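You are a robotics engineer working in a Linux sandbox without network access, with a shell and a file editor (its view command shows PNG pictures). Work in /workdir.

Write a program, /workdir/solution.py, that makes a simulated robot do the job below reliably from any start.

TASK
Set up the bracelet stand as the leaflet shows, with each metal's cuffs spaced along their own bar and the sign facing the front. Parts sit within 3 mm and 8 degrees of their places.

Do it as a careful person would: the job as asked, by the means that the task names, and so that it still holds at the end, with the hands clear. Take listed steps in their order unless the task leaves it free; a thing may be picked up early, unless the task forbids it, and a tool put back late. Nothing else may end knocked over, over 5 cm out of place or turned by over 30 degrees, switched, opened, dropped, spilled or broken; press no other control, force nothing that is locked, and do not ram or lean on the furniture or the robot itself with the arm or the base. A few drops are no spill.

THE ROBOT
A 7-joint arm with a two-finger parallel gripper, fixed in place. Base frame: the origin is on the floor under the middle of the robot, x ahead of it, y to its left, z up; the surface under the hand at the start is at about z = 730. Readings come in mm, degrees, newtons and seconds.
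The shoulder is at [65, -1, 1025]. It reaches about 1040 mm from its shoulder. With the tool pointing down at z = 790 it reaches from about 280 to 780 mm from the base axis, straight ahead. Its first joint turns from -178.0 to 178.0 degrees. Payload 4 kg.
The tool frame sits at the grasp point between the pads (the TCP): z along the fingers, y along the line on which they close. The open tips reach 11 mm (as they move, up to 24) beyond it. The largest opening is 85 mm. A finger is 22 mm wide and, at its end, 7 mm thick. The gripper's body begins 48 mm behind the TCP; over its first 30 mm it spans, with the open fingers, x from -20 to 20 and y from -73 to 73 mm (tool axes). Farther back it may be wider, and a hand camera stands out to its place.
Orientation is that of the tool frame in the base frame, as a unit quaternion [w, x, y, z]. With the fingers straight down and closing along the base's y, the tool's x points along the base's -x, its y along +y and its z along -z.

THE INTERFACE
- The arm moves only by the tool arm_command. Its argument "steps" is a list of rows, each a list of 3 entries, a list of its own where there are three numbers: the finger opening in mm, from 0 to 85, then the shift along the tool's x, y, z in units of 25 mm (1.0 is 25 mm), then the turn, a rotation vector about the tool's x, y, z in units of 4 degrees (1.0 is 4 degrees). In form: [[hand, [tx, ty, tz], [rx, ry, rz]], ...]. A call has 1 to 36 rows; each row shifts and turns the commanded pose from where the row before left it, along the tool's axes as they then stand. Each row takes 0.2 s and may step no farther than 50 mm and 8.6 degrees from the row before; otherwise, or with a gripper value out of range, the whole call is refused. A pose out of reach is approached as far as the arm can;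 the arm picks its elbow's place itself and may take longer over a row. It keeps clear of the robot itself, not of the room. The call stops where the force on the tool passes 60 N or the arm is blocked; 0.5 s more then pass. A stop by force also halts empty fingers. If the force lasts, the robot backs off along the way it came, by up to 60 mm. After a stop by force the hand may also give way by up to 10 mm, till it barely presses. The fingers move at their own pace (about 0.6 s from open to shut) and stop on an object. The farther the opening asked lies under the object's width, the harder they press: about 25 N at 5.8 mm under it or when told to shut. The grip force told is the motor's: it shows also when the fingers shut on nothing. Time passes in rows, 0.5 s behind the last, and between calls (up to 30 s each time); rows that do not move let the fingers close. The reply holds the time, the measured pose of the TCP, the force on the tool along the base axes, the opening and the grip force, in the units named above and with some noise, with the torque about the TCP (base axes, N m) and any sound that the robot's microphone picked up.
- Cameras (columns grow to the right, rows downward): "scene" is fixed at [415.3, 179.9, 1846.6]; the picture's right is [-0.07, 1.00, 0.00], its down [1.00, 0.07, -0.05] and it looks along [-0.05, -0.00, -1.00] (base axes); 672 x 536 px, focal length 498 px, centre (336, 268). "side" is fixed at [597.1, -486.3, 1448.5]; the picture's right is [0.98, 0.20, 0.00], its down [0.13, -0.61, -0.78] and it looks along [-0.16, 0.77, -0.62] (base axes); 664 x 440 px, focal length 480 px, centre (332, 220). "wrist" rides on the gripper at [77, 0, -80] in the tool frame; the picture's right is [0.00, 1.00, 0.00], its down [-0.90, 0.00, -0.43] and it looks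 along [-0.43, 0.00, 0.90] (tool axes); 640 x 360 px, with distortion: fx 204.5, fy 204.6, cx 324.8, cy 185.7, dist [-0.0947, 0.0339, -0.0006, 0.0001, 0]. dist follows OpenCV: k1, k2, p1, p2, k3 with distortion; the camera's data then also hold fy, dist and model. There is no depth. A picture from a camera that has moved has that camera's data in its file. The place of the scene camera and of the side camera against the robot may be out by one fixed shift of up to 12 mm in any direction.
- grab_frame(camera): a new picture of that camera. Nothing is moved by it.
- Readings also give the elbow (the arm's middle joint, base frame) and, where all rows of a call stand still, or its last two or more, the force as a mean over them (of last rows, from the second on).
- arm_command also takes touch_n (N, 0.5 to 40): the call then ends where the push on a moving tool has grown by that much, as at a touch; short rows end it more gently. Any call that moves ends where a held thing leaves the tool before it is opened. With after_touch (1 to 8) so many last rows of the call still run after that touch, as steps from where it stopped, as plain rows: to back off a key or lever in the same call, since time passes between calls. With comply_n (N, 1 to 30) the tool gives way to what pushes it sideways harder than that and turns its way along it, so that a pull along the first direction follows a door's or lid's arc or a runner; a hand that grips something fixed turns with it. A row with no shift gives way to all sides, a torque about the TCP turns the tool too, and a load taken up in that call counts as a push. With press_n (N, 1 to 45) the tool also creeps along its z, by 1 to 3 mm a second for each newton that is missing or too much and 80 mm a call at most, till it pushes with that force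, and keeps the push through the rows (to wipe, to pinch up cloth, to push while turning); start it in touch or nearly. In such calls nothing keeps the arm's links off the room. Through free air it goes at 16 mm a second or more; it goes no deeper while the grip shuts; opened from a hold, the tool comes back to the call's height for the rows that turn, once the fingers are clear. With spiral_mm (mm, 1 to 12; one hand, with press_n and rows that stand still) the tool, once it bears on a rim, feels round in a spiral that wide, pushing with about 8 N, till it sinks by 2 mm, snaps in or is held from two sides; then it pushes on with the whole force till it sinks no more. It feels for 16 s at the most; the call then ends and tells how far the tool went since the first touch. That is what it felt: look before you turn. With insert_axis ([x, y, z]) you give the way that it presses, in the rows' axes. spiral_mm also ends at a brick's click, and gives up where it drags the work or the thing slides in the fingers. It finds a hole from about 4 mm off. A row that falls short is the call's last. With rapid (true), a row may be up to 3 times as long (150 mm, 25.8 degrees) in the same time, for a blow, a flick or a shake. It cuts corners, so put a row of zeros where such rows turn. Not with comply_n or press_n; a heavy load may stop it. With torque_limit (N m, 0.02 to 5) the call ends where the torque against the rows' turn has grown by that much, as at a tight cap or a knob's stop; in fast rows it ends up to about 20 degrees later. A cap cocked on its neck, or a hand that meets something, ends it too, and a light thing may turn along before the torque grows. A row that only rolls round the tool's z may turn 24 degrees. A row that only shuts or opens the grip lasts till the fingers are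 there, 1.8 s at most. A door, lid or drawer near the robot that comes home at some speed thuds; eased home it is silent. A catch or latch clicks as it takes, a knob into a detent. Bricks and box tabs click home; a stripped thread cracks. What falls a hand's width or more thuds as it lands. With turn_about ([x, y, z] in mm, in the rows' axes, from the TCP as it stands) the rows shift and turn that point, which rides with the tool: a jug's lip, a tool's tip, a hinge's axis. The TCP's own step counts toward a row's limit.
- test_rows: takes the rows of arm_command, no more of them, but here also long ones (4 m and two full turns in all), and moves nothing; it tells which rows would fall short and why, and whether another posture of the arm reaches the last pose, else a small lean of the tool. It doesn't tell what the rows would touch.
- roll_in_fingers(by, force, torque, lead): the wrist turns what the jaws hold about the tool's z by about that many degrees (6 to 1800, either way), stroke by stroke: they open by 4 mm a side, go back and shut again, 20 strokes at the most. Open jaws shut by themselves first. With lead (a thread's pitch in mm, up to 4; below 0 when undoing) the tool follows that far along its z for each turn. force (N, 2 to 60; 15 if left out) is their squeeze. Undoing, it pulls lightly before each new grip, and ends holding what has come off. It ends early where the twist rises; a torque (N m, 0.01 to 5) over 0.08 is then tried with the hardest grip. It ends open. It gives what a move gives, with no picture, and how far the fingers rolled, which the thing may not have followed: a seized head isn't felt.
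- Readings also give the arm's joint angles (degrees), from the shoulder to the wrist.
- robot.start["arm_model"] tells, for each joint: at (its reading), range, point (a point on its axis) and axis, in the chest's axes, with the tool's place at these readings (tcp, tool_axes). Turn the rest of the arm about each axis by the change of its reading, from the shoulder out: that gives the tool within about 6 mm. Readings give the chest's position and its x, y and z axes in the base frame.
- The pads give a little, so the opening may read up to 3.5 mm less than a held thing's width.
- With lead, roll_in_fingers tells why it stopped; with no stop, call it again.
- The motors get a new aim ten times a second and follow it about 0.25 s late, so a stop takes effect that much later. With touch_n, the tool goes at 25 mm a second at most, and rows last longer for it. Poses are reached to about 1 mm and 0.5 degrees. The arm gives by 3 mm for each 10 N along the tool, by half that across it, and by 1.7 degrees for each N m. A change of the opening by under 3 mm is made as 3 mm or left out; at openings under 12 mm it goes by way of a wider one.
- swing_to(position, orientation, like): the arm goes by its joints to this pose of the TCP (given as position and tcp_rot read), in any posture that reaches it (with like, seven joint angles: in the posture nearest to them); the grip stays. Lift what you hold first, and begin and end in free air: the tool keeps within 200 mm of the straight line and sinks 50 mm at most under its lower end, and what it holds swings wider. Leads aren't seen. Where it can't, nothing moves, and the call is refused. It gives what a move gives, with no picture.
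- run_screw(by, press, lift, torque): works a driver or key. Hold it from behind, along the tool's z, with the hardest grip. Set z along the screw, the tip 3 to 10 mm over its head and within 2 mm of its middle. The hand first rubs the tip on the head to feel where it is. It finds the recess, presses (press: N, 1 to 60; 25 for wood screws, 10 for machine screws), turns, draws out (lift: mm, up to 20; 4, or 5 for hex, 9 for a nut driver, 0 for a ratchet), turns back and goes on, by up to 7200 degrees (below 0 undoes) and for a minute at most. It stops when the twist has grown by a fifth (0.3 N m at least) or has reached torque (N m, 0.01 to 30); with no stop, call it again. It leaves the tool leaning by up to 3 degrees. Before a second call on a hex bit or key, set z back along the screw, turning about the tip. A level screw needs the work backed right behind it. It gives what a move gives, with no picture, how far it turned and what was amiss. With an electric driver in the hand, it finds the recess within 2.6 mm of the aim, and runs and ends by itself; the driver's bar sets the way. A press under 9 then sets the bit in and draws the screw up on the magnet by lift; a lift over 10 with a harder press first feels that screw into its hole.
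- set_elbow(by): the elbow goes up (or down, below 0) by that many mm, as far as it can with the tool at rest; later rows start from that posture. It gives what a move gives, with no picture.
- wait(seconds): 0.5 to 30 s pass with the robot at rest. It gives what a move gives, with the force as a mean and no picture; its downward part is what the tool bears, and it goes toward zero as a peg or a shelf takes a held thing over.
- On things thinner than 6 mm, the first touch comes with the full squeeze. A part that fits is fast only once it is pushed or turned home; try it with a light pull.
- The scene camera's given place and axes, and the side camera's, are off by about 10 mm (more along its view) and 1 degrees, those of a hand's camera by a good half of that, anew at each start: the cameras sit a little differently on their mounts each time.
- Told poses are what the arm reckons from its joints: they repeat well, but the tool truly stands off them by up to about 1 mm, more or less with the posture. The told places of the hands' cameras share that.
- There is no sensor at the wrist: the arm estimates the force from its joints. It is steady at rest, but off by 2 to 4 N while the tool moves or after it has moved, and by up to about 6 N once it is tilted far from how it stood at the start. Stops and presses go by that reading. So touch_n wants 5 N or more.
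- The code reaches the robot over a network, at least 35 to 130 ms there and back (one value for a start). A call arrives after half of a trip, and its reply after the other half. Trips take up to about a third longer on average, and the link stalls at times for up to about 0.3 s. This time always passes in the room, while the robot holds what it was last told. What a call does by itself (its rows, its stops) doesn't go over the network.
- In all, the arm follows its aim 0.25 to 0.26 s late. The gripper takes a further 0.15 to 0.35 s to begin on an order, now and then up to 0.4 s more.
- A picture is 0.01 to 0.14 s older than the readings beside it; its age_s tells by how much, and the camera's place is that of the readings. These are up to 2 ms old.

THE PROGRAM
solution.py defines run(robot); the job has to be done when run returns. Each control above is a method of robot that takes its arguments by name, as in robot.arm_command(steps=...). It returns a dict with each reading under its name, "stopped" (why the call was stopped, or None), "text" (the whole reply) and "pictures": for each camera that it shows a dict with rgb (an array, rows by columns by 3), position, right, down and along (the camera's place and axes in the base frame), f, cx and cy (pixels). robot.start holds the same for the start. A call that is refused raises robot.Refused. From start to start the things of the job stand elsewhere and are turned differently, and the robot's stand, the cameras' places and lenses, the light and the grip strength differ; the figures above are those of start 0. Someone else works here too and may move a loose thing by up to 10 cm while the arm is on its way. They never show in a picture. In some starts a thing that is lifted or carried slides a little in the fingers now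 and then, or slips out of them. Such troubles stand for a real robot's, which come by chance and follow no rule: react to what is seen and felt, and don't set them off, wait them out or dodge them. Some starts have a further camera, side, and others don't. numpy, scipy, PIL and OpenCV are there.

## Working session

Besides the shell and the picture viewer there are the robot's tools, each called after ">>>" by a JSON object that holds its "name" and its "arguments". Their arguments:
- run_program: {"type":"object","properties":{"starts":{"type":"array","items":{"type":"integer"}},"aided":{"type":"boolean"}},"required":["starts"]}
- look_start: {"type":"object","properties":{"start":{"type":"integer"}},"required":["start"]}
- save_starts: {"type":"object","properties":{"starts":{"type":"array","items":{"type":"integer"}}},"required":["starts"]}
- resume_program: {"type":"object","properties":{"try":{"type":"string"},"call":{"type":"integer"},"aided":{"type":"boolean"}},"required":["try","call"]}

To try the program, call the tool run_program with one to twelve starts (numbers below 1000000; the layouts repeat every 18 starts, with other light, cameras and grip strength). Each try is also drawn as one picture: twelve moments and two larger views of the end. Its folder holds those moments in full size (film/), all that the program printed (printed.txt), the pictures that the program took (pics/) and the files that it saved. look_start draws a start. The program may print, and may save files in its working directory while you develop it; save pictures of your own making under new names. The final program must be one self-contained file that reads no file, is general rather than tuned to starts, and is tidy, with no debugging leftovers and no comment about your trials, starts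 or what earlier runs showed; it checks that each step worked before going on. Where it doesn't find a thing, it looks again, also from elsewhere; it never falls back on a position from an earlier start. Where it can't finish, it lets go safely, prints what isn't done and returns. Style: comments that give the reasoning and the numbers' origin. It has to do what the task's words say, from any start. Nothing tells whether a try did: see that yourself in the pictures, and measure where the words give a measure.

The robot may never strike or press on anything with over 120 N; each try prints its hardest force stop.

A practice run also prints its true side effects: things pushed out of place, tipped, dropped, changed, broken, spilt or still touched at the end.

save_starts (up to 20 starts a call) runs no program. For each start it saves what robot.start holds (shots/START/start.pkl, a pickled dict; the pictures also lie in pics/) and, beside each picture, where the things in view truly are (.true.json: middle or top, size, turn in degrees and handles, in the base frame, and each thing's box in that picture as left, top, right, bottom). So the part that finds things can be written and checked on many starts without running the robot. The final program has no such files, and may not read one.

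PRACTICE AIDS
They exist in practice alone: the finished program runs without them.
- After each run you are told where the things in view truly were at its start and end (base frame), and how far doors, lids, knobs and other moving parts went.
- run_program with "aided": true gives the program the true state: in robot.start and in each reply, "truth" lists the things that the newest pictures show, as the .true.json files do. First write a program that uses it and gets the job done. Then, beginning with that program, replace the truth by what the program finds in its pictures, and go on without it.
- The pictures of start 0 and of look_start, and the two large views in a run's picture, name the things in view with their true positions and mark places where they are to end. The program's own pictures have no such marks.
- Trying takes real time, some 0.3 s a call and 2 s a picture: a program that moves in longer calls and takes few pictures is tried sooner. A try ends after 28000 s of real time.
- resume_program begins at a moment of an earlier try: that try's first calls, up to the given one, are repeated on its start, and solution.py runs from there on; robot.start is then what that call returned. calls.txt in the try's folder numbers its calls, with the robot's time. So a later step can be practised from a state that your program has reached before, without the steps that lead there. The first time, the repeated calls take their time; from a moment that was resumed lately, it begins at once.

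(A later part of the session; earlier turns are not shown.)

```bash
cd /workdir && cat src/e_bench.py src/f_parts.py
```

```text
# ---------------------------------------------------------------- the bench

class Bench:
    """What is known of the table, and looks and moves in the stand's frame."""

    def __init__(self, robot):
        self.robot, self.arm = robot, Arm(robot)
        self.told_mount = inverse(self.arm.tool) @ told_pose(robot.start["pictures"]["wrist"])
        self.mount_error = np.eye(4)
        self.frame = self.surveyed_frame = None      # the stand's frame in the robot's
        self.things = []
        self.held = self.grip = None                 # the part in the fingers, and how it was taken
        self.in_hand = self.as_seen = None           # its pose in the tool, and as the camera has it
        self.load = self.way_out = None              # points that it takes up; the tool's first path

    @property
    def tool(self):
        return inverse(self.frame) @ self.arm.tool

    @property
    def mount(self):
        return self.told_mount @ self.mount_error

    def parts(self, kind=None):
        return [thing for thing in self.things if isinstance(thing, kind or Part)]

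    def solids(self, but=()):
        """The solids of all loose things whose places are known."""
        if self.held:
            self.held.T = self.tool @ self.in_hand
        return [s for thing in self.things if thing not in but for s in thing.solids()]

    def obstacles(self, but=()):
        return self.solids(but) + FIXTURES.solids + SURROUNDINGS

    def hazards(self):
        """What the travelling hand keeps clear of: a lost part may stand anywhere on the table."""
        heights = [min(2 * thing.shape.radius, 150) for thing in self.things if thing.lost]
        layer = [box((0, 0, MAT_Z), (3000, 3000, 2 * max(heights)))] if heights else []
        return self.obstacles([self.held]) + layer

    # ------------------------------------------------------------ looking

    def picture(self, camera="wrist"):
        picture = self.robot.grab_frame(camera=camera)["pictures"][camera]
        if camera == "wrist":                        # fresher than the reading after the last move
            self.arm.tool = told_pose(picture) @ inverse(self.told_mount)
        return picture

    def view(self, picture, tool=None):
        """The hand camera's picture in the stand's frame; with tool, the view it would have there."""
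        if tool is None:
            tool = inverse(self.frame) @ told_pose(picture) @ inverse(self.told_mount)
        fingers = [s.moved(tool) for s in hand_solids(round(self.arm.width))]
        return View(picture, tool @ self.mount, fingers)

    def look(self):
        """Takes a picture, and sets the frame right for this spot by the fixed things in it.

        The tool truly stands up to 1 mm off its told pose, and differently in each posture.
        """
        picture = self.picture()
        self.frame = self.surveyed_frame
        T = fit(FIXTURES, np.eye(4), [self.view(picture)], self.solids(),
                (0.7, 0.7, 0.7, 0.1, 0.1, 0.1), self.tool, (3, 2, 1.5))[0]
        self.frame = self.surveyed_frame @ T
        return self.view(picture)

    def viewpoint(self, target, distance, yaw, tilt=0):
        """The tool's pose that has the target a little over the picture's middle, off the fingers."""
        T = hand_down(yaw, tilt)
        return pose(target - apply(T @ self.mount, distance * unit(np.array([0, -0.15, 1])))) @ T

    def calibrate(self, pictures, mount_too=True):
        """Finds the frame and the camera's error on its mount together, from the fixed things.

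        Each picture may also be off by a shift of its own, the arm's error in that posture.
        Returns the share of the edge points that ended on edges.
        """
        count = len(pictures)
        mount = np.repeat((8, 1) if mount_too else (0.01, 0.01), 3)
        sigma = np.r_[20, 20, 3, 0.1, 0.1, 3, mount, np.full(3 * count, 0.4)]
        unknown, start, mount_start = np.zeros(len(sigma)), self.surveyed_frame, self.mount_error
        self.frame = start
        for reach in (12, 9, 6, 4, 2.5, 1.5, 1.5):
            gains, offsets, seen = [], [], 0
            for k, picture in enumerate(pictures):
                view = self.view(picture)
                view.camera = shift(*-unknown[12 + 3 * k:15 + 3 * k]) @ view.camera
                rows = view.outline(FIXTURES, np.eye(4))
                rows = rows[view.unhidden(rows[:, :3], self.solids() + FIXTURES.solids)]
                found, offset, gain = view.match(rows, reach)
                points, gain = rows[found, :3], gain[found]
                gains.append(np.hstack([twist_gain(points, gain, np.eye(4)),
                                        -twist_gain(points, gain, view.camera),
                                        np.kron(np.eye(count)[k], gain)]))
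                offsets.append(offset[found])
                seen += len(rows)
            offsets = np.concatenate(offsets)
            unknown += robust_step(np.vstack(gains), offsets, sigma, unknown, reach)
            self.frame = self.surveyed_frame = start @ from_twist(unknown[:6])
            self.mount_error = mount_start @ from_twist(unknown[6:12])
        return np.sum(np.abs(offsets) < 1) / max(seen, 1)

    # ------------------------------------------------------------ moving

    def posture(self, T, spare=1):
        return self.arm.posture(self.frame @ T, spare)

    def room(self, poses, opening, obstacles, load=(), spacing=8, enough=20):
        """The least clearance of the hand, and of the points that it carries, at these poses."""
        points = np.vstack([hand_skin(round(opening), spacing), *load])
        for T in poses:
            enough = clearance(apply(T, points), obstacles, enough)
        return enough

    def fingers_hold(self, grip):
        """The pads give, so that the opening reads up to 3.5 mm less than what they hold."""
        gone = "left the tool" in (self.arm.reading["stopped"] or "")
        return not gone and max(grip.width - 4.5, 1) < self.arm.width < grip.width + 2

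    def move(self, path, step, touch=None):
        """Goes through the poses of path; with touch (N), returns whether it met something.

        The force is only an estimate, and a part that has wedged often comes free as the hand
        gives way. So a touch counts only if it comes again.
        """
        options = {"touch_n": touch} if touch else {}
        path = [self.arm.tool] + [self.frame @ T for T in path]
        stopped = self.arm.follow(path[1:], step, **options)
        if stopped and touch and (not self.held or self.fingers_hold(self.grip)):
            log('  touch', self.tool[:3, 3], self.arm.reading['ft_force'])  # DBG
            stopped = self.arm.follow(rest_of(path, self.arm.tool), min(step, 3), **options)
        if self.held and not self.fingers_hold(self.grip):
            part, self.held = self.held, None
            part.T, part.lost = self.tool @ self.in_hand, True
            raise Trouble(f"the {part.name} slipped out of the fingers")
        if stopped and not touch:
            raise Trouble(f"the arm stopped on its way: {stopped}")
        return bool(stopped)

    def raised(self, T, height):
        """T lifted to that height, or as near it as the arm reaches, and the joint angles there.

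        Far out, the arm gets higher with the fingers pointing outwards.
        """
        lift, origin = max(height - T[2, 3], 0), pose(T[:3, 3])
        outwards = unit(np.cross(T[:3, 3] - inverse(self.frame)[:3, 3], Z))
        for less, tilt in itertools.product(np.arange(0, lift, 15), (0, 8, 16, 24)):
            if tilt < (lift - less) / 2:
                lifted = up(lift - less) @ origin @ turn(outwards, tilt) @ inverse(origin) @ T
                joints = self.posture(lifted, spare=0.3)
                if joints is not None:
                    return lifted, joints
        return T, self.arm.solve(self.frame @ T)

    def route(self, goal, opening):
        """Up, across and down to goal: the lowest such way that is clear, or None.

        The way across is even in the joint angles, so the wrist never turns the wrong way round.
        Empty fingers change to the opening on it, so they need room both before and after that.
        """
        obstacles = self.hazards()
        openings, load = ([self.arm.width], [self.load]) if self.held else ([self.arm.width, opening], [])

        def room_at(poses):
            return min(self.room(poses, width, obstacles, load) for width in openings)

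        best = (5, None)                             # less room than 5 mm is no way at all
        for height in range(int(min(self.tool[2, 3], goal[2, 3])), 420, 15):
            (a, joints_a), (b, joints_b) = self.raised(self.tool, height), self.raised(goal, height)
            if joints_a is None or joints_b is None:
                break
            count = 2 + int(np.dot(apart(a, b), (1, 3)) / 20)
            across = [inverse(self.frame) @ self.arm.forward(joints)[0]
                      for joints in np.linspace(joints_a, joints_b, count)[1:-1]]
            room = room_at([a, b])
            if room > best[0]:
                room = min(room, room_at([a, *across]))
            if room > best[0]:
                best = (room, [a, *across, b, goal])
            if room >= 15:                           # covers the corners that the arm cuts
                break
        return best[1]

    def straighten(self):
        """Rows leave the posture to the arm. If it has left the plain one, it takes that up again."""
        if not self.arm.is_plain():
            log('  straighten', self.arm.reading['joint angles'])  # DBG
            self.move([up(max(320 - self.tool[2, 3], 0)) @ self.tool], 30)
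            self.arm.face(self.arm.azimuth())

    def travel(self, goal, opening=0):
        """Takes the hand to goal, with a halt over the start and over the goal."""
        for _ in range(2):
            self.straighten()
            route = self.route(goal, opening)
            if route is None:
                raise Trouble("there is no clear way for the hand")
            lifted, *across, _ = route
            step = 30 if self.held else 45
            if apart(lifted, self.tool)[0] > 3:
                self.move([lifted], step)
            self.arm.opening = float(opening)
            self.move(across, step)
            if apart(goal, self.tool)[0] > 3 and self.arm.is_plain():
                self.move([goal], step)
            self.arm.raise_elbow()
            if self.arm.is_plain() and apart(goal, self.tool)[0] < 8:
                return
        raise Trouble("the arm does not get to where it is needed")

    def visit(self, viewpoints):
        """Travels to the first of the viewpoints that it can get to; tells if there was one."""
        obstacles = self.hazards()
        clear = (T for T in viewpoints if self.posture(T, spare=1.5) is not None
                 and self.room([up(height) @ T for height in (0, 40, 80)], 85, obstacles) > 15)
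        for T in itertools.islice(clear, 6):
            try:
                self.travel(T, 85)
                return True
            except Trouble:
                log('  visit fails', T[:3, 3], self.arm.reading['stopped'])  # DBG
                if self.arm.reading["stopped"]:      # it met something that is not known: keep away
                    self.arm.follow([up(40) @ self.arm.tool], 12)
                    break
        return False
# ---------------------------------------------------------------- the parts

# The tool's pose in the part's frame, the part's thickness there, and the opening around it.
Grip = collections.namedtuple("Grip", "T width opening")

TILTS = (0, 10, -10, 18, -18, 26, -26, 34, -34, 45, -45, 39, -39, 51, -51)
CORNERS = ((1, -1), (-1, 1), (-1, -1), (1, 1))
ASIDE = (0, 1, -1, 0, 2, -2, 3, -3)                  # by how many steps each attempt is varied


def pinch(frame, tips, tilt, width, spare=12):
    """Closes along the frame's y, coming down its z, with the middle of the tips at that point."""
    return Grip(frame @ pose(tips) @ hand_down(0, tilt) @ up(-tip_reach(width)), width, width + spare)


def flat_pinches(frames, width, height, asides=(0,)):
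    """Grips on something so high that lies flat about the frames' origins.

    The 22 mm wide tips stay 1.5 mm over what it lies on; if they lean, their lowest corner, which
    then does all the holding, goes nearer. Taken with the hand leaning by 45 degrees one way, the
    thing stands upright when the hand leans the other way.
    """
    return [pinch(frame, (0.2 * tilt + aside, 0, 10 * np.sin(np.radians(abs(tilt))) + 1.5 - height / 2),
                  tilt, width) for aside in asides for tilt in TILTS for frame in frames]


def lying(axis):
    """The two turns that lay a flat part, with its faces across this axis (x or y), on either face."""
    return [turn(np.cross(axis, Z), angle) for angle in (90, -90)]


def corner_first(place, corner, leans):
    """The way of a tenon into a slot that has only half a mm to spare on each side.

    The part leans, so that one corner of the tenon is lowest. That corner dips in 2 mm short of
    the slot's corner and slides there, a little too far: the arm gives, and the slot's walls set
    the place. Then the part comes upright about that corner.
    """
    tip = apply(place, corner)
    sx, sy = np.sign(tip[:2] - place[:2, 3])
    mouth = 0 if over(BOARD, *tip[:2]) else HOLDER_TOP

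    def at(share, aside, depth):
        lean = turn(Y, sx * leans[0] * share) @ turn(X, -sy * leans[1] * share)
        return shift(tip[0] + sx * aside, tip[1] + sy * aside, mouth - depth) @ lean @ pose(-tip) @ place

    return [at(1, -2, -28), at(1, -2, -5), at(1, -2, 2), at(1, 1.2, 2.5), at(0, 0.8, 3.5), at(0, 0, 4.5)]


def straight_down(place, heights=(40, 10, 0.8)):
    return [up(height) @ place for height in heights]


class Thing:
    """Something loose on the table. T is its pose or, while it is lost, where it was last."""

    def __init__(self, name, shape, T=None):
        self.name, self.shape, self.T, self.lost = name, shape, T, T is None
        self.cached = (None, [])

    def solids(self):
        if not self.lost and self.cached[0] is not self.T:
            self.cached = (self.T, [s.moved(self.T) for s in self.shape.solids])
        return [] if self.lost else self.cached[1]


class Part(Thing):
    """A part of the stand. Each kind tells, besides its shape:

    twins: the turns that it may as well have in its place;
    play, seated_play: how far it may be off along and about its own axes, when it stands as in
        the kit and when it is in its place;
    axis, leans: its axis (a plate's normal), and how that may lean, the likely leans first;
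    spins, fine_spins: its turns about the axis that change its outline much, or only in detail;
    stances: the spins that set one of its edges on the ground;
    racks, lies: its places in the kit, and its turns when laid on the table, for changing grips;
    grips(T): the ways to hold it when it is at T, the best first;
    ways_out(T): paths that may lift it clear;
    way_in(place, attempt): its poses from over a place to where it is let go.
    """
    twins, spins, stances, fine_spins, racks = HALF_TURN, (0,), (0,), (0,), ()
    seated_play = (0.5, 0.5, 2, 1, 1, 1)
    good_fit = 0.62                                  # share of edge points on edges; 0.8 to 1 is usual
    unmistaken = 1.15                                # share plus likeness; racks can fake 1.05 of a sign
    wall = None                                      # points that show its metal, if that matters
    push = 8                                         # N, at which its way in is given up
    caught = 6                                       # mm short of its place, it can only drop home
    snug = 0                                         # mm of room that its place lacks for any grip
    sticks = True                                    # whether it can stay up on its place's rim
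    leeway = (3.5, 6)                                # mm, degrees; a slot holds it home, or 6 mm off or more
    least_slide = 2                                  # mm; less of a change in the hand may be the fit's error
    overlook = 55                                    # mm over the grip, the part shows past the tips

    def __init__(self, name, T=None):
        super().__init__(name, self.shape, T)
        self.metal = self.colour = None              # its tint as first seen, and as last seen
        self.stood_at = T                            # its last pose out of the hand
        self.aims = []                               # the places that it has been taken up for
        self.failed = []                             # poses of the tool that did not get hold of it

    def slack(self):
        """Once it is out of the kit's order, one picture adds little to those that found it."""
        return self.play if lean_of(self.T[:3, 2]) < 3 else (0.7, 0.7, 0.7, 1, 1, 1)

    def ways_out(self, T):
        return [[up(self.overlook) @ T]]

    def is_slot(self, place):
        return clearance(apply(place, self.shape.skin), FIXTURES.solids, 0) < -3

    def off(self, place):
        """By how many mm and degrees it misses that place."""
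        middle = pose(self.shape.middle)
        return min((apart(self.T @ twin @ middle, place @ middle) for twin in self.shape.twins),
                   key=lambda miss: miss[1])

    def is_at(self, place):
        return not self.lost and np.all(np.less(self.off(place), self.leeway))


class Side(Part):
    shape, twins, play, overlook, push = SIDE, (np.eye(4),), (1.5, 1.5, 1, 1, 1, 1), 72, 22
    axis, spins, lies = X, range(0, 360, 6), lying(X)
    stances = (0, 28, -28, 90, -90, 154, -154, 180)
    leans = ((90, 83, 97, 76, 104), (0, 180, 9, 171), (17, 163), (*range(25, 70, 7), *range(113, 158, 7)))

    def grips(self, T):
        # On the middle step, near over the centre of mass; the high step passes under the palm.
        grips = [pinch(shift(0, 12, 76) @ turn(Z, yaw), (0, 0, 0), tilt, 9, 13)
                 for tilt in TILTS for yaw in (90, -90)]
        # Lying, it fits between the fingers only across its high step and across its low end.
        for site, width in ((shift(0, 58, 112), 54), (shift(0, -76, 35) @ turn(X, 90), 70)):
            grips += flat_pinches([site @ face @ half for face in self.lies for half in HALF_TURN], width, 9)
        return grips

    def way_in(self, place, attempt):
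        if not self.is_slot(place):
            return straight_down(place)
        # Seen edge-on, a swing between the pads hardly shows; later attempts allow for one.
        sx, sy = CORNERS[attempt % 4]
        swung = place @ up(90) @ turn(X, 2 * ASIDE[attempt]) @ up(-90)
        return corner_first(swung, (4.5 * sx, 60 * sy, -TAB_DEPTH), (6, 3)) + [swung]


class Bar(Part):
    shape, twins, play, seated_play = BAR, BAR.twins, (3, 3, 0.5, 6, 0.3, 2), (2, 0.5, 2, 1, 1, 0.3)
    axis, fine_spins, lies = X, range(0, 90, 15), (np.eye(4),)
    leans = ((90, 84), (78, 71, 64), (56, 48, 40, 30, 20))

    def grips(self, T):
        # Off the middle towards the camera, which then has the near end in view. If it has
        # rolled, the hand leans in the end so that the square ends meet their notches.
        frames = [roll @ half for roll in levelled(T, X) for half in HALF_TURN]
        return [pinch(frame, (along, 0, -6), tilt, 2 * BAR_RADIUS, 14) for tilt in TILTS[:7]
                for along in (25, 50, 0, -50, 80, -80) for frame in frames]

    def way_in(self, place, attempt):
        # The notches' chamfers lead it in across; lengthwise the velvet has 1.5 mm to spare. Its
        # ends may be rolled by 5 degrees at most, and it rolls a little as the fingers close on it.
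        along, roll = (0, 0, 0, 2, 0, 0, -2, 0)[attempt], (0, 8, -8, 0, 16, -16, 0, 0)[attempt]
        return straight_down(shift(along, 0, 0) @ place @ turn(X, roll), (45, 20, 0.3))


class Cuff(Part):
    shape, twins, snug, overlook, sticks = CUFF, HALF_TURN, 2, 62, False
    leeway = (2.3, 4.8)                              # unguided: the task's limits, less a fit's error
    gauged = None                                    # its pose when its roll on the bar was last measured
    good_fit, unmistaken = 0.5, 0.8                  # its edges fade where it mirrors the ground
    play, seated_play = (3, 0.3, 0.3, 0.5, 2, 4), (2, 2, 0.5, 0.01, 2, 3)
    axis, fine_spins, lies = X, range(0, 360, 20), [np.eye(4)] + lying(X)
    leans = ((0, 90, 76), (15, 30, 45, 60))
    racks = [shift(u, v, RAIL_TOP + CUFF_WALL - CUFF_RADIUS) for v in RACK_V for u in RACK_PLACES]
    wall = CUFF_RADIUS * np.array([heading(90, angle) for angle in range(-30, 211, 6)])

    def is_on_bar(self):
        u, v, z = self.T[:3, 3] + (CUFF_DROP - BAR_END / 2) * Z
        return abs(u) < SLOT_U and np.linalg.norm(np.subtract(NOTCHES, (v, z)), axis=1).min() < 9

    def grips(self, T):
        # Edge to edge on the front of the arc: over the top the fingers would meet the bar.
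        grips = [pinch(turn(Z, yaw), (-26 + 0.45 * min(tilt, 0), 0, -8 - 0.25 * abs(tilt)), tilt, CUFF_WIDTH)
                 for yaw in (90, -90) for tilt in (0, 5, -5, 10, -10, 15, 20, 25, 30)]
        # Rolled, it is taken edge to edge wherever the hand gets at its wall.
        for tilt, at, yaw in itertools.product((0, 20, -20, 40, -40, 60, -60, 80, -80),
                                               (0, 25, -25, 50, -50, 75, -75, 100, -100), (90, -90)):
            grips.append(pinch(turn(X, at) @ up(CUFF_RADIUS - 1) @ turn(X, tilt) @ turn(Z, yaw),
                               (0, 0, -7), 0, CUFF_WIDTH))
        # Flat or on its back, it is taken across a diameter that keeps clear of its gap.
        spins = [turn(X, angle) for angle in (0, 20, -20, 40, -40)]
        spins += [spin for spin in levelled(T, X) if spin[1, 1] > 0.7]
        for spin in spins:
            grips += flat_pinches([spin @ face @ half for face in lying(X) for half in HALF_TURN],
                                  2 * CUFF_RADIUS, CUFF_WIDTH)
        # Hemmed in, by its wall, which bends by 2.3 mm over the width of a pad.
        frames = [turn(X, at) @ shift(0, CUFF_RADIUS - 2, 0) @ face @ half
                  for at in range(-30, 211, 20) for face in lying(X) for half in HALF_TURN]
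        return grips + flat_pinches(frames, CUFF_WALL + 2.3, CUFF_WIDTH)

    def ways_out(self, T):
        # Rolled on a rail or bar, it is first lifted till that is at its centre, then drawn off.
        return super().ways_out(T) + [[up(lift) @ T, up(lift) @ T @ up(38), up(self.overlook) @ T @ up(38)]
                                      for lift in (23, 15)]

    def way_in(self, place, attempt):
        # The gap passes the bar with 3 mm to spare on either side. It is set down, as a fall would roll it.
        aside = shift(0, 2.5 * ASIDE[attempt], 0)
        return straight_down(aside @ place, (74, 57, 22)) + straight_down(place, (12, -0.7))


class Post(Part):
    shape, twins, play, overlook, push = POST, POST.twins, (1, 1, 0.5, 0.5, 0.5, 0.01), 66, 22
    axis, fine_spins, lies, good_fit, unmistaken = Z, range(0, 90, 15), (np.eye(4),), 0.5, 0.8
    leans = ((0,), (68, 80, 92, 104), (14, 28, 42, 56, 116, 130))

    def grips(self, T):
        # By its shaft, just over the flange.
        level = levelled(T, Z)
        spins = level + [turn(Z, yaw) for yaw in range(0, 360, 15) if lean_of(T[:3, 2]) < 15]
        grips = [pinch(spin, (0, 0, 14 + 0.2 * abs(tilt)), tilt, 16.6, 20)
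                 for tilt in TILTS for spin in spins]
        # Lying, also across its shaft or flange, and from aside: both are round.
        sites = ((24, 16.6), (5, 29.2))              # height and diameter
        for aside, (z, width), tilt in itertools.product((0, 12, -12, 24, -24), sites, TILTS[::2]):
            grips += [pinch(spin @ turn(Z, aside), (3 * s, 0, z), s * (90 + way * tilt), width, 9)
                      for spin in level for s in (1, -1) for way in (1, -1)]
        return grips

    def way_in(self, place, attempt):
        if not self.is_slot(place):
            return straight_down(place)
        # The peg may be turned by 4 degrees at most; later attempts try to either side.
        sx, sy = CORNERS[attempt % 4]
        turned = place @ turn(Z, 4 * ASIDE[attempt])
        return corner_first(turned, (6.9 * sx, 6.9 * sy, -PEG_DEPTH), (6, 6)) + [turned]


class Ring(Part):
    shape, play, seated_play = RING, (0.8, 0.8, 0.3, 0.3, 0.3, 0.01), (0.3, 0.3, 1, 1, 1, 0.01)
    twins = [turn(Z, angle) @ flip for angle in range(0, 360, 15) for flip in RING.twins]
    axis, leans, lies, caught, sticks = Z, ((0,), (35, 60, 90)), (np.eye(4),), 30, False
    good_fit, unmistaken = 0.38, 0.8                 # its edges lie too close together to be told apart
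    wall = 11 * np.array([heading(angle) for angle in range(0, 360, 10)])

    def off(self, place):
        return apart(self.T, place)[0], 90 - abs(90 - lean_of(self.T[:3, 2]))

    def grips(self, T):
        # A leaning ring is taken across its level diameter.
        frames = self.twins if abs(T[2, 2]) > 0.97 else [
            spin @ flip for spin in levelled(T, Z) for flip in RING.twins]
        return flat_pinches(frames, 22, RING_HEIGHT, (0, -5, 5))

    def way_in(self, place, attempt):
        return straight_down(place, (85 - place[2, 3], 68 - place[2, 3], 0.5))


class Sign(Part):
    shape, twins, play, push, caught = SIGN, (np.eye(4),), (1.5, 1, 1, 1.5, 0.5, 1), 22, 2.5
    axis, spins, lies = Y, range(0, 180, 8), [np.eye(4)] + lying(Y)
    leans, stances = ((0, 90, 80, 10), (19, 30, 40, 50, 60, 70)), (0, 90)
    least_slide = 8                                  # the camera has the held sign edge-on
    # A lying sign cannot be taken by its faces: it is first stood on end in its holder.
    racks = [shift(*SIGN_HOLDER, MAT_Z) @ half @ stance for half in HALF_TURN for stance in (
        np.eye(4), shift(-21, 0, 70) @ turn(Y, 90), shift(21, 0, 70) @ turn(Y, -90))]

    def grips(self, T):
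        # By its top edge, between two cuffs: the copper cuffs hang only 10 mm behind it.
        grips = [pinch(half, (along + 0.5 * tilt, 0, 42 - 7 + 0.1 * abs(tilt)), tilt, 6, 7)
                 for tilt in (0, 4, -4, 8, -8, 12, -12, 16, -16)
                 for along in (27.5, -27.5) for half in HALF_TURN]
        grips += [pinch(half, (-np.sign(tilt) * 52, 0, 26), tilt, 6)
                  for tilt in TILTS[9:] for half in HALF_TURN]
        # Lying, across its width; less deep if it slopes, for the sake of the lower finger.
        frames = [shift(along, 0, 21) @ face @ half
                  for along in (0, 30, -30, 55, -55) for face in lying(Y) for half in HALF_TURN]
        return grips + flat_pinches(frames, 42, 6) + flat_pinches(frames, 42, 3)

    def way_in(self, place, attempt):
        if not self.is_slot(place):
            return straight_down(place)
        # In the stand the knuckles would meet the front bar any deeper, so it drops the rest.
        corners = [(x, y, z) for x in (70, -70) for y in (-3, 3) for z in (0, 42)]
        lowest = sorted(corners, key=lambda corner: np.round(apply(place, corner)[[2, 1]]).tolist())
        return corner_first(place, lowest[attempt % 2], (2, 3))
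```

```bash
cd /workdir && cat src/g_survey.py
```

```text
# ---------------------------------------------------------------- finding things

WORK_AREA = np.array([(-530, -180), (595, 405)])     # the table, as far back as the arm reaches
LETTERS = 0.015      # the brightness varies by about 0.05 over lettering, by under 0.01 on a blank face


def near_views(bench, target, distance, yaw, tilt=0):
    """Viewpoints onto target, those most like the one asked for first."""
    choices = itertools.product(range(-180, 180, 15), range(-40, 50, 10), (0, 30, 60, 120, 180))
    for by, new_tilt, farther in sorted(choices, key=lambda c: abs(c[0]) / 2 + abs(c[1] - tilt) + c[2] / 2):
        yield bench.viewpoint(target, distance + farther, yaw + by, new_tilt)


def look_around(bench, target, distance, yaws, tilt=-15):
    """Views of target from these sides, or from as near them as the arm gets."""
    views = []
    for yaw in yaws:
        if bench.visit(T for T in near_views(bench, target, distance, yaw, tilt) if all(
                apart(T @ bench.mount, view.camera)[0] > distance / 4 for view in views)):
            views.append(bench.look())
    return views


def close_views(bench, part, T):
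    return look_around(bench, apply(T, part.shape.middle), 125 + 0.7 * part.shape.radius, (90, 210, -30))


def find_stand(bench):
    """Sets the frame to some mm. Returns a picture from high over the base board."""
    arm, pictures = bench.arm, bench.robot.start["pictures"]
    frame = find_mat(pictures.values())
    if not any(arm.face(share * arm.azimuth()) for share in (1, 0.7, 0.3)):
        raise Stuck("the arm does not get into its working posture")
    for azimuth in (0, 45, 0, -45):
        if frame is None and arm.face(azimuth):      # the arm may have hidden the mat: look past it
            frame = find_mat([bench.picture(camera) for camera in pictures])
    if frame is None:
        raise Stuck("the mat with the kit is not to be seen")
    bench.frame = bench.surveyed_frame = frame
    bench.visit(near_views(bench, BOARD[0], 430, 90))
    picture = bench.picture()
    closer = find_mat([picture])
    if closer is not None and apart(closer, frame)[0] < 60:
        bench.frame = bench.surveyed_frame = closer
    return picture


def tour(bench, aside=0):
    """Pictures of the whole work area. They differ widely in direction, which is what tells the
    camera's error on its mount from an error in the stand's place."""
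    pictures = []
    for u, v, yaw, tilt in ((-240, 30, 90, 0), (-90, 150, 170, -10), (-20, -60, 180, -20),
                            (110, 170, 90, 30), (340, 170, 45, 20), (440, 20, 45, 25),
                            (250, -70, 0, -10)):
        if bench.visit(near_views(bench, (u + aside, v, MAT_Z), 270, yaw + aside, tilt)):
            pictures.append(bench.picture())
    return pictures


def find_leaflet(bench, leaflet, views):
    """It stands behind the board, and the hand has to keep clear of it."""
    for view in views:
        view.explain(bench.solids([leaflet]))
    turns = [turn(Z, yaw) for yaw in range(-20, 21, 2)]
    fits = [fit(LEAFLET, T, views, [], (20, 20, 0.3, 1, 0.2, 4), reaches=(9, 6, 4, 2.5))
            for T in scan(LEAFLET, turns, views, [], (-90, 270, 100), (135, 455, 115), 5, 4)]
    leaflet.T = max(fits, key=lambda result: result[1])[0]


def refit(bench, part, views, T, sigma, **options):
    """Fits the part from T. Returns the pose, the share of its edge points that fit, their number."""
    T, share, seen = fit(part.shape, T, views, bench.solids([part]) + FIXTURES.solids, sigma, **options)
    # The wall of a cuff that lies flat mirrors the ground, so that its lower rim need not show.
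    return T, share + 0.15 * lies_flat(part, T), seen


def lies_flat(part, T):
    return isinstance(part, Cuff) and abs(T[2, 0]) > np.cos(np.radians(25))


def laid_flat(bench, cuff, T, views, solids):
    """The cuff flat on the ground under T, unless T is clearly more like the views: with only one rim
    to go by, a fit is free to tilt it."""
    axis, floor = T[:3, 0] * np.sign(T[2, 0]), ground(*apply(T, CUFF.skin)[:, :2].T, -2).max()
    flat = turn(unit(np.cross(axis, Z)), lean_of(axis)) @ T
    flat[:3, 3] = *T[:2, 3], floor + CUFF_WIDTH / 2
    flat = refit(bench, cuff, views, flat, (0.1, 3, 3, 5, 0.1, 0.1))[0]
    return T if likeness(CUFF, T, views, solids) > likeness(CUFF, flat, views, solids) + 0.06 else flat


def settled(part, T):
    """T set exactly upright or flat on the ground, if it is that to within the error of a fit;
    else only lifted out of the ground, which shadows make a fit sink into."""
    def gap_under(T):
        points = apply(T, part.shape.skin)
        return np.min(points[:, 2] - ground(points[:, 0], points[:, 1], -2))

    axis, middle = T[:3, :3] @ part.axis, apply(T, part.shape.middle)
    off = (lean_of(axis) + 45) % 90 - 45
    level = pose(middle) @ turn(unit(np.cross(axis, Z)), off) @ pose(-middle) @ T
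    if -5 < gap_under(level) < 2.5 and abs(off) < 200 / part.shape.radius:
        return up(-gap_under(level)) @ level
    return up(-gap_under(T)) @ T if -5 < gap_under(T) < 0 else T


def candidates(bench, part, views, low, high, leans, count, guesses=()):
    """Poses with the part's middle between low and high, and their likeness, the best first."""
    shape, others = part.shape, bench.solids([part]) + FIXTURES.solids[2:]   # all but mat and board
    plain = [thing for thing in bench.things
             if thing.shape in (SIDE, BAR) and thing.shape is not shape and not thing.lost]
    for view in views:
        view.explain(bench.solids([part, *plain]) + FIXTURES.solids[2:], plain)
    spacing = np.clip(shape.radius / 13, 2.5, 5)
    fineness = 2 if guesses and shape.radius < 50 else 1     # a small part in a small space: that is cheap
    step = np.degrees(3 * spacing / shape.radius) / fineness
    turns = orientations(part.axis, leans, step, part.spins, part.stances)
    found, obstacles = [], bench.obstacles([part])
    thick = [solid for solid in obstacles if solid.half.min() > 4.5]
    for T in [*guesses, *scan(shape, turns, views, thick, low, high, spacing, count * fineness, fineness)]:
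        close, tried = nearest(views, apply(T, shape.middle), 5), [T]
        for reaches in ((1.6 * spacing, spacing, 2, 1.5), (2.5, 1.5))[:1 + (len(part.fine_spins) > 1)]:
            tried[-1] = max((tried[-1] @ turn(part.axis, spin) for spin in part.fine_spins),
                            key=lambda spun: likeness(shape, spun, close, []))
            tried.append(refit(bench, part, close, tried[-1], (4, 4, 4, 10, 10, 10), axes=pose(shape.middle),
                               reaches=reaches)[0])
        # It should touch something and reach into nothing; in a slot it is up to 9 mm inside the board.
        for T in tried:
            gap = abs(clearance(apply(T, shape.edges[:, :3]), obstacles))
            if gap < 9.5:
                found.append((T, likeness(shape, T, close, others) - 0.015 * max(gap - 2, 0)))
    found.sort(key=lambda result: -result[1])
    middles = [apply(T, shape.middle) for T, _ in found]
    return [result for k, result in enumerate(found)
            if all(np.linalg.norm(middles[k] - better) > 20 for better in middles[:k])]


def confirm(bench, part, T):
    """Looks closely from three sides. If the part is about at T, notes its pose and returns True."""
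    shape, middle, views = part.shape, apply(T, part.shape.middle), close_views(bench, part, T)
    seeming = lean_of(T[:3, :3] @ part.axis)
    groups = [[lean for lean in leans if abs(lean - seeming) < 65] for leans in part.leans]
    found = [result for leans in groups if leans
             for result in candidates(bench, part, views, middle - 12, middle + 12, leans, 4, [T])]
    for T, _ in sorted(found, key=lambda result: -result[1])[:1]:
        others = bench.solids() + FIXTURES.solids[2:]
        fits = [refit(bench, part, views, T @ turn(part.axis, spin), (1, 1, 1, 8, 8, 8),
                      axes=pose(shape.middle), reaches=(3, 2, 1.5))[0] for spin in part.fine_spins]
        T = settled(part, max(fits, key=lambda spun: likeness(shape, spun, views, others)))
        if lies_flat(part, T):
            T = laid_flat(bench, part, T, views, others)
        share, alike = refit(bench, part, views, T, None, reaches=())[1], likeness(shape, T, views, others)
        log('  confirm', part.name, to_twist(T), round(share, 2), round(alike, 2), len(views), round(clearance(apply(T, shape.edges[:, :3]), bench.obstacles([part])), 1))  # DBG
        if share > part.good_fit and alike > max(0.2, part.unmistaken - share):
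            if part.T is not None:
                T = min((T @ twin for twin in shape.twins), key=lambda twin: apart(twin, part.T)[1])
            part.T, part.lost = T, False
            part.colour = tint(bench, part, T, views)
    return not part.lost


def search(bench, part, views, area, top=140):
    """Seeks the part in the views, first as it likely lies. Tells whether it was found."""
    doubtful = []
    for leans in part.leans:
        found = candidates(bench, part, views, (*area[0], TABLE_Z + 3), (*area[1], top), leans,
                           int(20 + part.shape.radius / 2))
        log('  search', part.name, leans, [(*apply(T, part.shape.middle).round().tolist(), round(float(a), 2)) for T, a in found[:4]])  # DBG
        likely = [T for T, alike in found[:2] if alike > 0.26]
        if any(confirm(bench, part, T) for T in likely):
            return True
        doubtful += [result for result in found[len(likely):] if result[1] > 0.1]
    doubtful.sort(key=lambda result: -result[1])
    return any(confirm(bench, part, T) for T, _ in doubtful[:3])


def take_stock(bench, spot):
    """Looks around a spot after a trouble, and finds the mat anew: it lies loose. Returns the views."""
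    pictures = [view.picture for view in look_around(bench, (*spot[:2], 0), 300, (0, 90, 180, 270))]
    before = bench.surveyed_frame
    share = bench.calibrate(pictures, mount_too=False)
    if share < 0.6:
        bench.surveyed_frame = find_mat(pictures)
        if bench.surveyed_frame is None or bench.calibrate(pictures, mount_too=False) < 0.6:
            bench.frame = bench.surveyed_frame = before
            raise Stuck("the mat is not where it was")
    log('  stock', round(share, 2), to_twist(inverse(before) @ bench.frame))  # DBG
    for thing in bench.things:
        if thing.T is not None and not over(MAT, *thing.T[:2, 3]):
            thing.T = inverse(bench.frame) @ before @ thing.T
    return [bench.view(picture) for picture in pictures]


def recheck(bench, views):
    """Notes the parts that the views, and then closer ones, show to have left their places."""
    def is_gone(part, shown_in):
        _, share, seen = refit(bench, part, shown_in, part.T, (0.7, 0.7, 0.7, 1, 1, 1))
        if seen > 60 and share < 0.8 * part.good_fit: log('  recheck', part.name, part.T[:3, 3], round(share, 2), seen)  # DBG
        return seen > 60 and share < 0.8 * part.good_fit

    for part in bench.parts():
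        if not part.lost:
            part.lost = (is_gone(part, nearest(views, apply(part.T, part.shape.middle), 3))
                         and is_gone(part, close_views(bench, part, part.T) or views))


def still_at(bench, part, T, views):
    """Whether the lost part is about at T after all, perhaps askew; notes its pose if so."""
    middle = apply(T, part.shape.middle)
    leans = lean_of(T[:3, :3] @ part.axis) + np.array([0, 7, -7, 14, -14])
    found = candidates(bench, part, views, middle - 25, middle + 25, leans, 12, [T])
    log('  still at', part.name, [(*apply(T, part.shape.middle).round().tolist(), round(float(a), 2)) for T, a in found[:2]])  # DBG
    return any(alike > 0.24 and confirm(bench, part, T) for T, alike in found[:1])


def find(bench, part):
    """Finds a lost part: where it last stood or was to go, around where it was lost, then anywhere."""
    if part.T is not None:
        spot, reach = apply(part.T, part.shape.middle), 150 + part.shape.radius / 2
        below = [T for T in part.aims[-1:] if np.linalg.norm((T - part.T)[:2, 3]) < 60]
        views = take_stock(bench, spot)
        found = (any(still_at(bench, part, T, views) for T in [part.stood_at, *below])
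                 or search(bench, part, views, np.clip([spot[:2] - reach, spot[:2] + reach], *WORK_AREA))
                 or any(is_on_post(bench, part, T) for T in below))
        recheck(bench, views)
        for cuff in bench.parts(Cuff):               # a knock may have rolled them, which hardly shows
            if np.linalg.norm(cuff.T[:2, 3] - spot[:2]) < reach:
                cuff.gauged = None
        if found:
            return
    for aside in (40, -40):
        if search(bench, part, [bench.view(picture) for picture in tour(bench, aside)], WORK_AREA, 80):
            return
    raise Stuck(f"the {part.name} is nowhere to be seen")


def find_all(bench):
    """Finds all lost parts, the large ones first, as the hand has to stay over their height.

    Where they have the same shape, their metals tell which is which.
    """
    found = []
    for _ in range(12):
        lost = sorted((part for part in bench.things if part.lost), key=lambda part: -part.shape.radius)
        if not lost:
            break
        find(bench, lost[0])
        found.append(lost[0])
    else:
        raise Stuck("the parts do not stay where they are seen")
    for a, b in itertools.permutations(found, 2):
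        if a.shape is b.shape and not any(tints is None for tints in (a.metal, b.metal, a.colour, b.colour)):
            if (a.metal - b.metal) @ (a.colour - b.colour) < 0:
                a.T, a.colour, b.T, b.colour = b.T, b.colour, a.T, a.colour


def tint(bench, part, T, views):
    """Logs of red over green and of green over blue where the part's outer wall is, if it is at T."""
    if part.wall is None:
        return None
    points, colours = apply(T, part.wall), [np.zeros((0, 3))]
    outwards = unit(points - T[:3, 3])
    for view in nearest(views, T[:3, 3], 4):
        facing = (unit(view.eye - points) * outwards).sum(axis=1) > 0.3
        shown = points[facing & view.unhidden(points, bench.solids())]
        colours.append(sample(view.image, view.project(shown)[0]) + 4)
    colours = np.vstack(colours)
    colours = colours[colours.max(axis=1) < 250]     # highlights have no colour
    return np.median(np.log(colours[:, :2] / colours[:, 1:]), axis=0) if len(colours) > 4 else None


def low_look(bench, part, target, others, spread=32):
    """A list of the view onto target from 25 degrees over the table, and at least spread degrees
    from the other views; empty if the hand gets to no such place."""
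    solids = [s for s in bench.solids([part]) + FIXTURES.solids[2:] if s.distance(target[None])[0] > 18]
    yaws = [yaw for yaw in range(0, 360, 15) if all(
        heading(yaw, 25) @ unit(view.eye - target) <= np.cos(np.radians(spread)) for view in others)]

    def viewpoints():
        for distance, tilt, yaw in itertools.product((130, 160, 200, 250), (-35, -25, -15), yaws):
            eye, T = target + distance * heading(yaw, 25), hand_down(yaw, tilt)
            if not any(solid.hides(target[None], eye, 10)[0] for solid in solids):
                yield pose(eye - (T @ bench.mount)[:3, 3]) @ T

    return [bench.look()] if bench.visit(viewpoints()) else []


def is_on_post(bench, part, place):
    """Whether the part is a ring that has dropped onto the post; notes that place if so.

    From above, its edges lie too near the post's to tell. From low down they have a likeness of
    about 0.12, the bare post of under 0.03, and its colour tells too: the bare shaft is yellower by
    0.1 at its foot than higher up, a brass ring by 0.5, a silver one by -0.1.
    """
    if isinstance(part, Ring) and over(BOARD, *place[:2, 3]):
        views = low_look(bench, part, place[:3, 3], [])
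        views += low_look(bench, part, place[:3, 3], views)
        for view in views:
            view.explain([])
        metal, wood = (tint(bench, part, T, views) for T in (place, shift(*HOLE, 34)))
        unlike_wood = 0 if metal is None or wood is None else abs(metal[1] - wood[1] - 0.1)
        log('  on post', metal, wood, len(views), round(likeness(RING, place, views, bench.solids()), 2))  # DBG
        if likeness(RING, place, views, bench.solids()) + unlike_wood > 0.15:
            part.T, part.lost = place, False
    return not part.lost


def roll_of(bench, cuff, T, views):
    """By how many degrees the cuff is rolled against T, and by how much that beats all other rolls.

    A fit slides along the rims without noticing. Only the gap tells: it lacks the rims, and on each
    side of it an end's edge runs across the band.
    """
    outwards = np.array([heading(90, angle) for angle in range(360)])
    solids = bench.solids([cuff]) + FIXTURES.solids[2:] + [s.moved(T) for s in CUFF.solids[1:-1]]

    def shown(view, points, directions, by_chance):
        rows = np.c_[apply(T, points), np.broadcast_to(directions, points.shape) @ T[:3, :3].T]
        return view.agreement(rows) @ (1, -by_chance) * view.unhidden(rows[:, :3], solids)

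    rims = ends = 0
    for view in views:
        view.explain([], [thing for thing in bench.things if thing.shape in (SIDE, BAR)])
        inside = ((apply(inverse(T), view.eye) - CUFF_RADIUS * outwards) * outwards).sum(axis=1) < 0
        arc = (CUFF_RADIUS - CUFF_WALL * inside[:, None]) * outwards
        rims += sum(shown(view, arc + side * CUFF_WIDTH * X, np.cross(X, outwards), 0.25)
                    for side in (-0.5, 0.5))
        ends += sum(shown(view, arc + along * X, X, 0.1) for along in range(-5, 6, 2))
    rolls = np.arange(-145, 146)                     # any farther, and it would fall off
    gaps = (270 + rolls[:, None] + np.arange(-CUFF_GAP // 2, CUFF_GAP // 2 + 1)) % 360
    scores = 2 * ends[gaps[:, [0, -1]]].sum(axis=1) - rims[gaps[:, 2:-2]].sum(axis=1) / 2
    roll = rolls[scores.argmax()]
    return roll, scores.max() - scores[abs(rolls - roll) > 8].max()


def gauge(bench, cuff):
    """Measures a hanging cuff, which friction may hold rolled. Its ends show between the bars
    and past its neighbours from four sides, 30 degrees off the line of the bar."""
    views, level = [], max((cuff.T @ spin for spin in levelled(cuff.T, X)), key=lambda T: T[2, 2])
    for yaws, tilt in (((30, 150, 210, 330), -5), ((45, 135, 225, 315), -20)):
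        views += look_around(bench, level[:3, 3] - 20 * Z, 150, yaws, tilt)
        T, share, _ = refit(bench, cuff, views, level, cuff.seated_play)
        roll, lead = roll_of(bench, cuff, T, views)
        log('  gauge', cuff.name, to_twist(T)[:3], to_twist(inverse(level) @ T)[3:], round(share, 2), len(views), 'roll', roll, 'lead', round(lead))  # DBG
        if share > cuff.good_fit and lead > 10:      # a lead of about 20 is usual
            break
    just_found = cuff.T is not cuff.stood_at
    if share < 0.8 * cuff.good_fit and not just_found:
        cuff.lost = True
        raise Trouble(f"the {cuff.name} does not hang where it did")
    cuff.T = cuff.stood_at = cuff.gauged = T @ turn(X, roll)


def turn_of_peg(bench, post):
    """Fits the square peg of the standing post, which shows under the flange only from low down.

    Tells whether its turn is beyond doubt. From one side alone, or from sides 45 degrees apart, a
    square turned to the left looks much like one turned to the right.
    """
    views = []
    for _ in range(3):
        views += low_look(bench, post, post.T[:3, 3] - 7 * Z, views, spread=46)
    T, share, _ = refit(bench, post, views, post.T, post.play)
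    if views and share < post.good_fit:
        post.lost = True
        raise Trouble("the post is not where it was")
    others = bench.solids([post]) + FIXTURES.solids + [s.moved(T) for s in POST.solids[1:]]
    fits = [fit(PEG, T @ turn(Z, yaw), views, others, (0.2, 0.2, 0.2, 0.1, 0.1, 6), reaches=(2.5, 1.5, 1.5))
            for yaw in range(0, 90, 10)]
    log('  peg', len(views), round(share, 2), [(round(float(to_twist(f[0])[5] % 90)), round(f[1] * f[2])) for f in fits])  # DBG
    best, share, seen = max(fits, key=lambda result: result[1] * result[2])
    post.T = pose(T[:3, 3], best[:3, :3])
    rivals = [result for result in fits if post.off(result[0])[1] > 20]
    return len(views) > 1 and all(rival[1] * rival[2] < 0.85 * share * seen for rival in rivals)


def lettering(bench, sign, T, views):
    """How much the brightness varies from letter to letter, on the two halves of the front that the
    sign would have at T; None if no view shows that face."""
    x, z = np.meshgrid(np.arange(-50, 50.0), np.r_[10:18, 25:33])
    points = apply(T, np.dstack([x, np.full_like(x, -3), z]))
    best, variation = 0.25, None
    for view in views:
        shown = view.unhidden(points.reshape(-1, 3), bench.solids([sign]) + FIXTURES.solids)
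        facing = shown.mean() * unit(view.eye - points[8, 50]) @ -T[:3, 1]
        if facing > best:
            patch = np.log(sample(view.image, view.project(points)[0]).sum(axis=2) + 10)
            detail = np.abs(cv2.blur(patch, (3, 3)) - cv2.blur(patch, (15, 3))) * shown.reshape(x.shape)
            best, variation = facing, [np.median(half) for half in np.split(detail, 2)]
    log('  lettering', round(best, 2), variation and np.round(variation, 4).tolist())  # DBG
    return variation


def read_sign(bench, sign):
    """Turns the sign's pose so that its lettering is at the front and in the upper half."""
    middle, back = pose(SIGN.middle), np.degrees(np.arctan2(sign.T[1, 1], sign.T[0, 1]))
    views = look_around(bench, apply(sign.T, SIGN.middle), 150, (back, back + 180))
    T, share, _ = refit(bench, sign, views, sign.T, sign.slack())
    if views and share < sign.good_fit:
        sign.lost = True
        raise Trouble("the sign is not where it was")
    flipped = T @ turn(Z, 180)
    front, rear = (lettering(bench, sign, side, views) for side in (T, flipped))
    if (rear and max(rear) > LETTERS) or (front and max(front) < LETTERS and not rear):
        T, front = flipped, rear
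    if front and front[0] > max(LETTERS, front[1]):
        T = T @ middle @ turn(Y, 180) @ inverse(middle)
    sign.T = T
```

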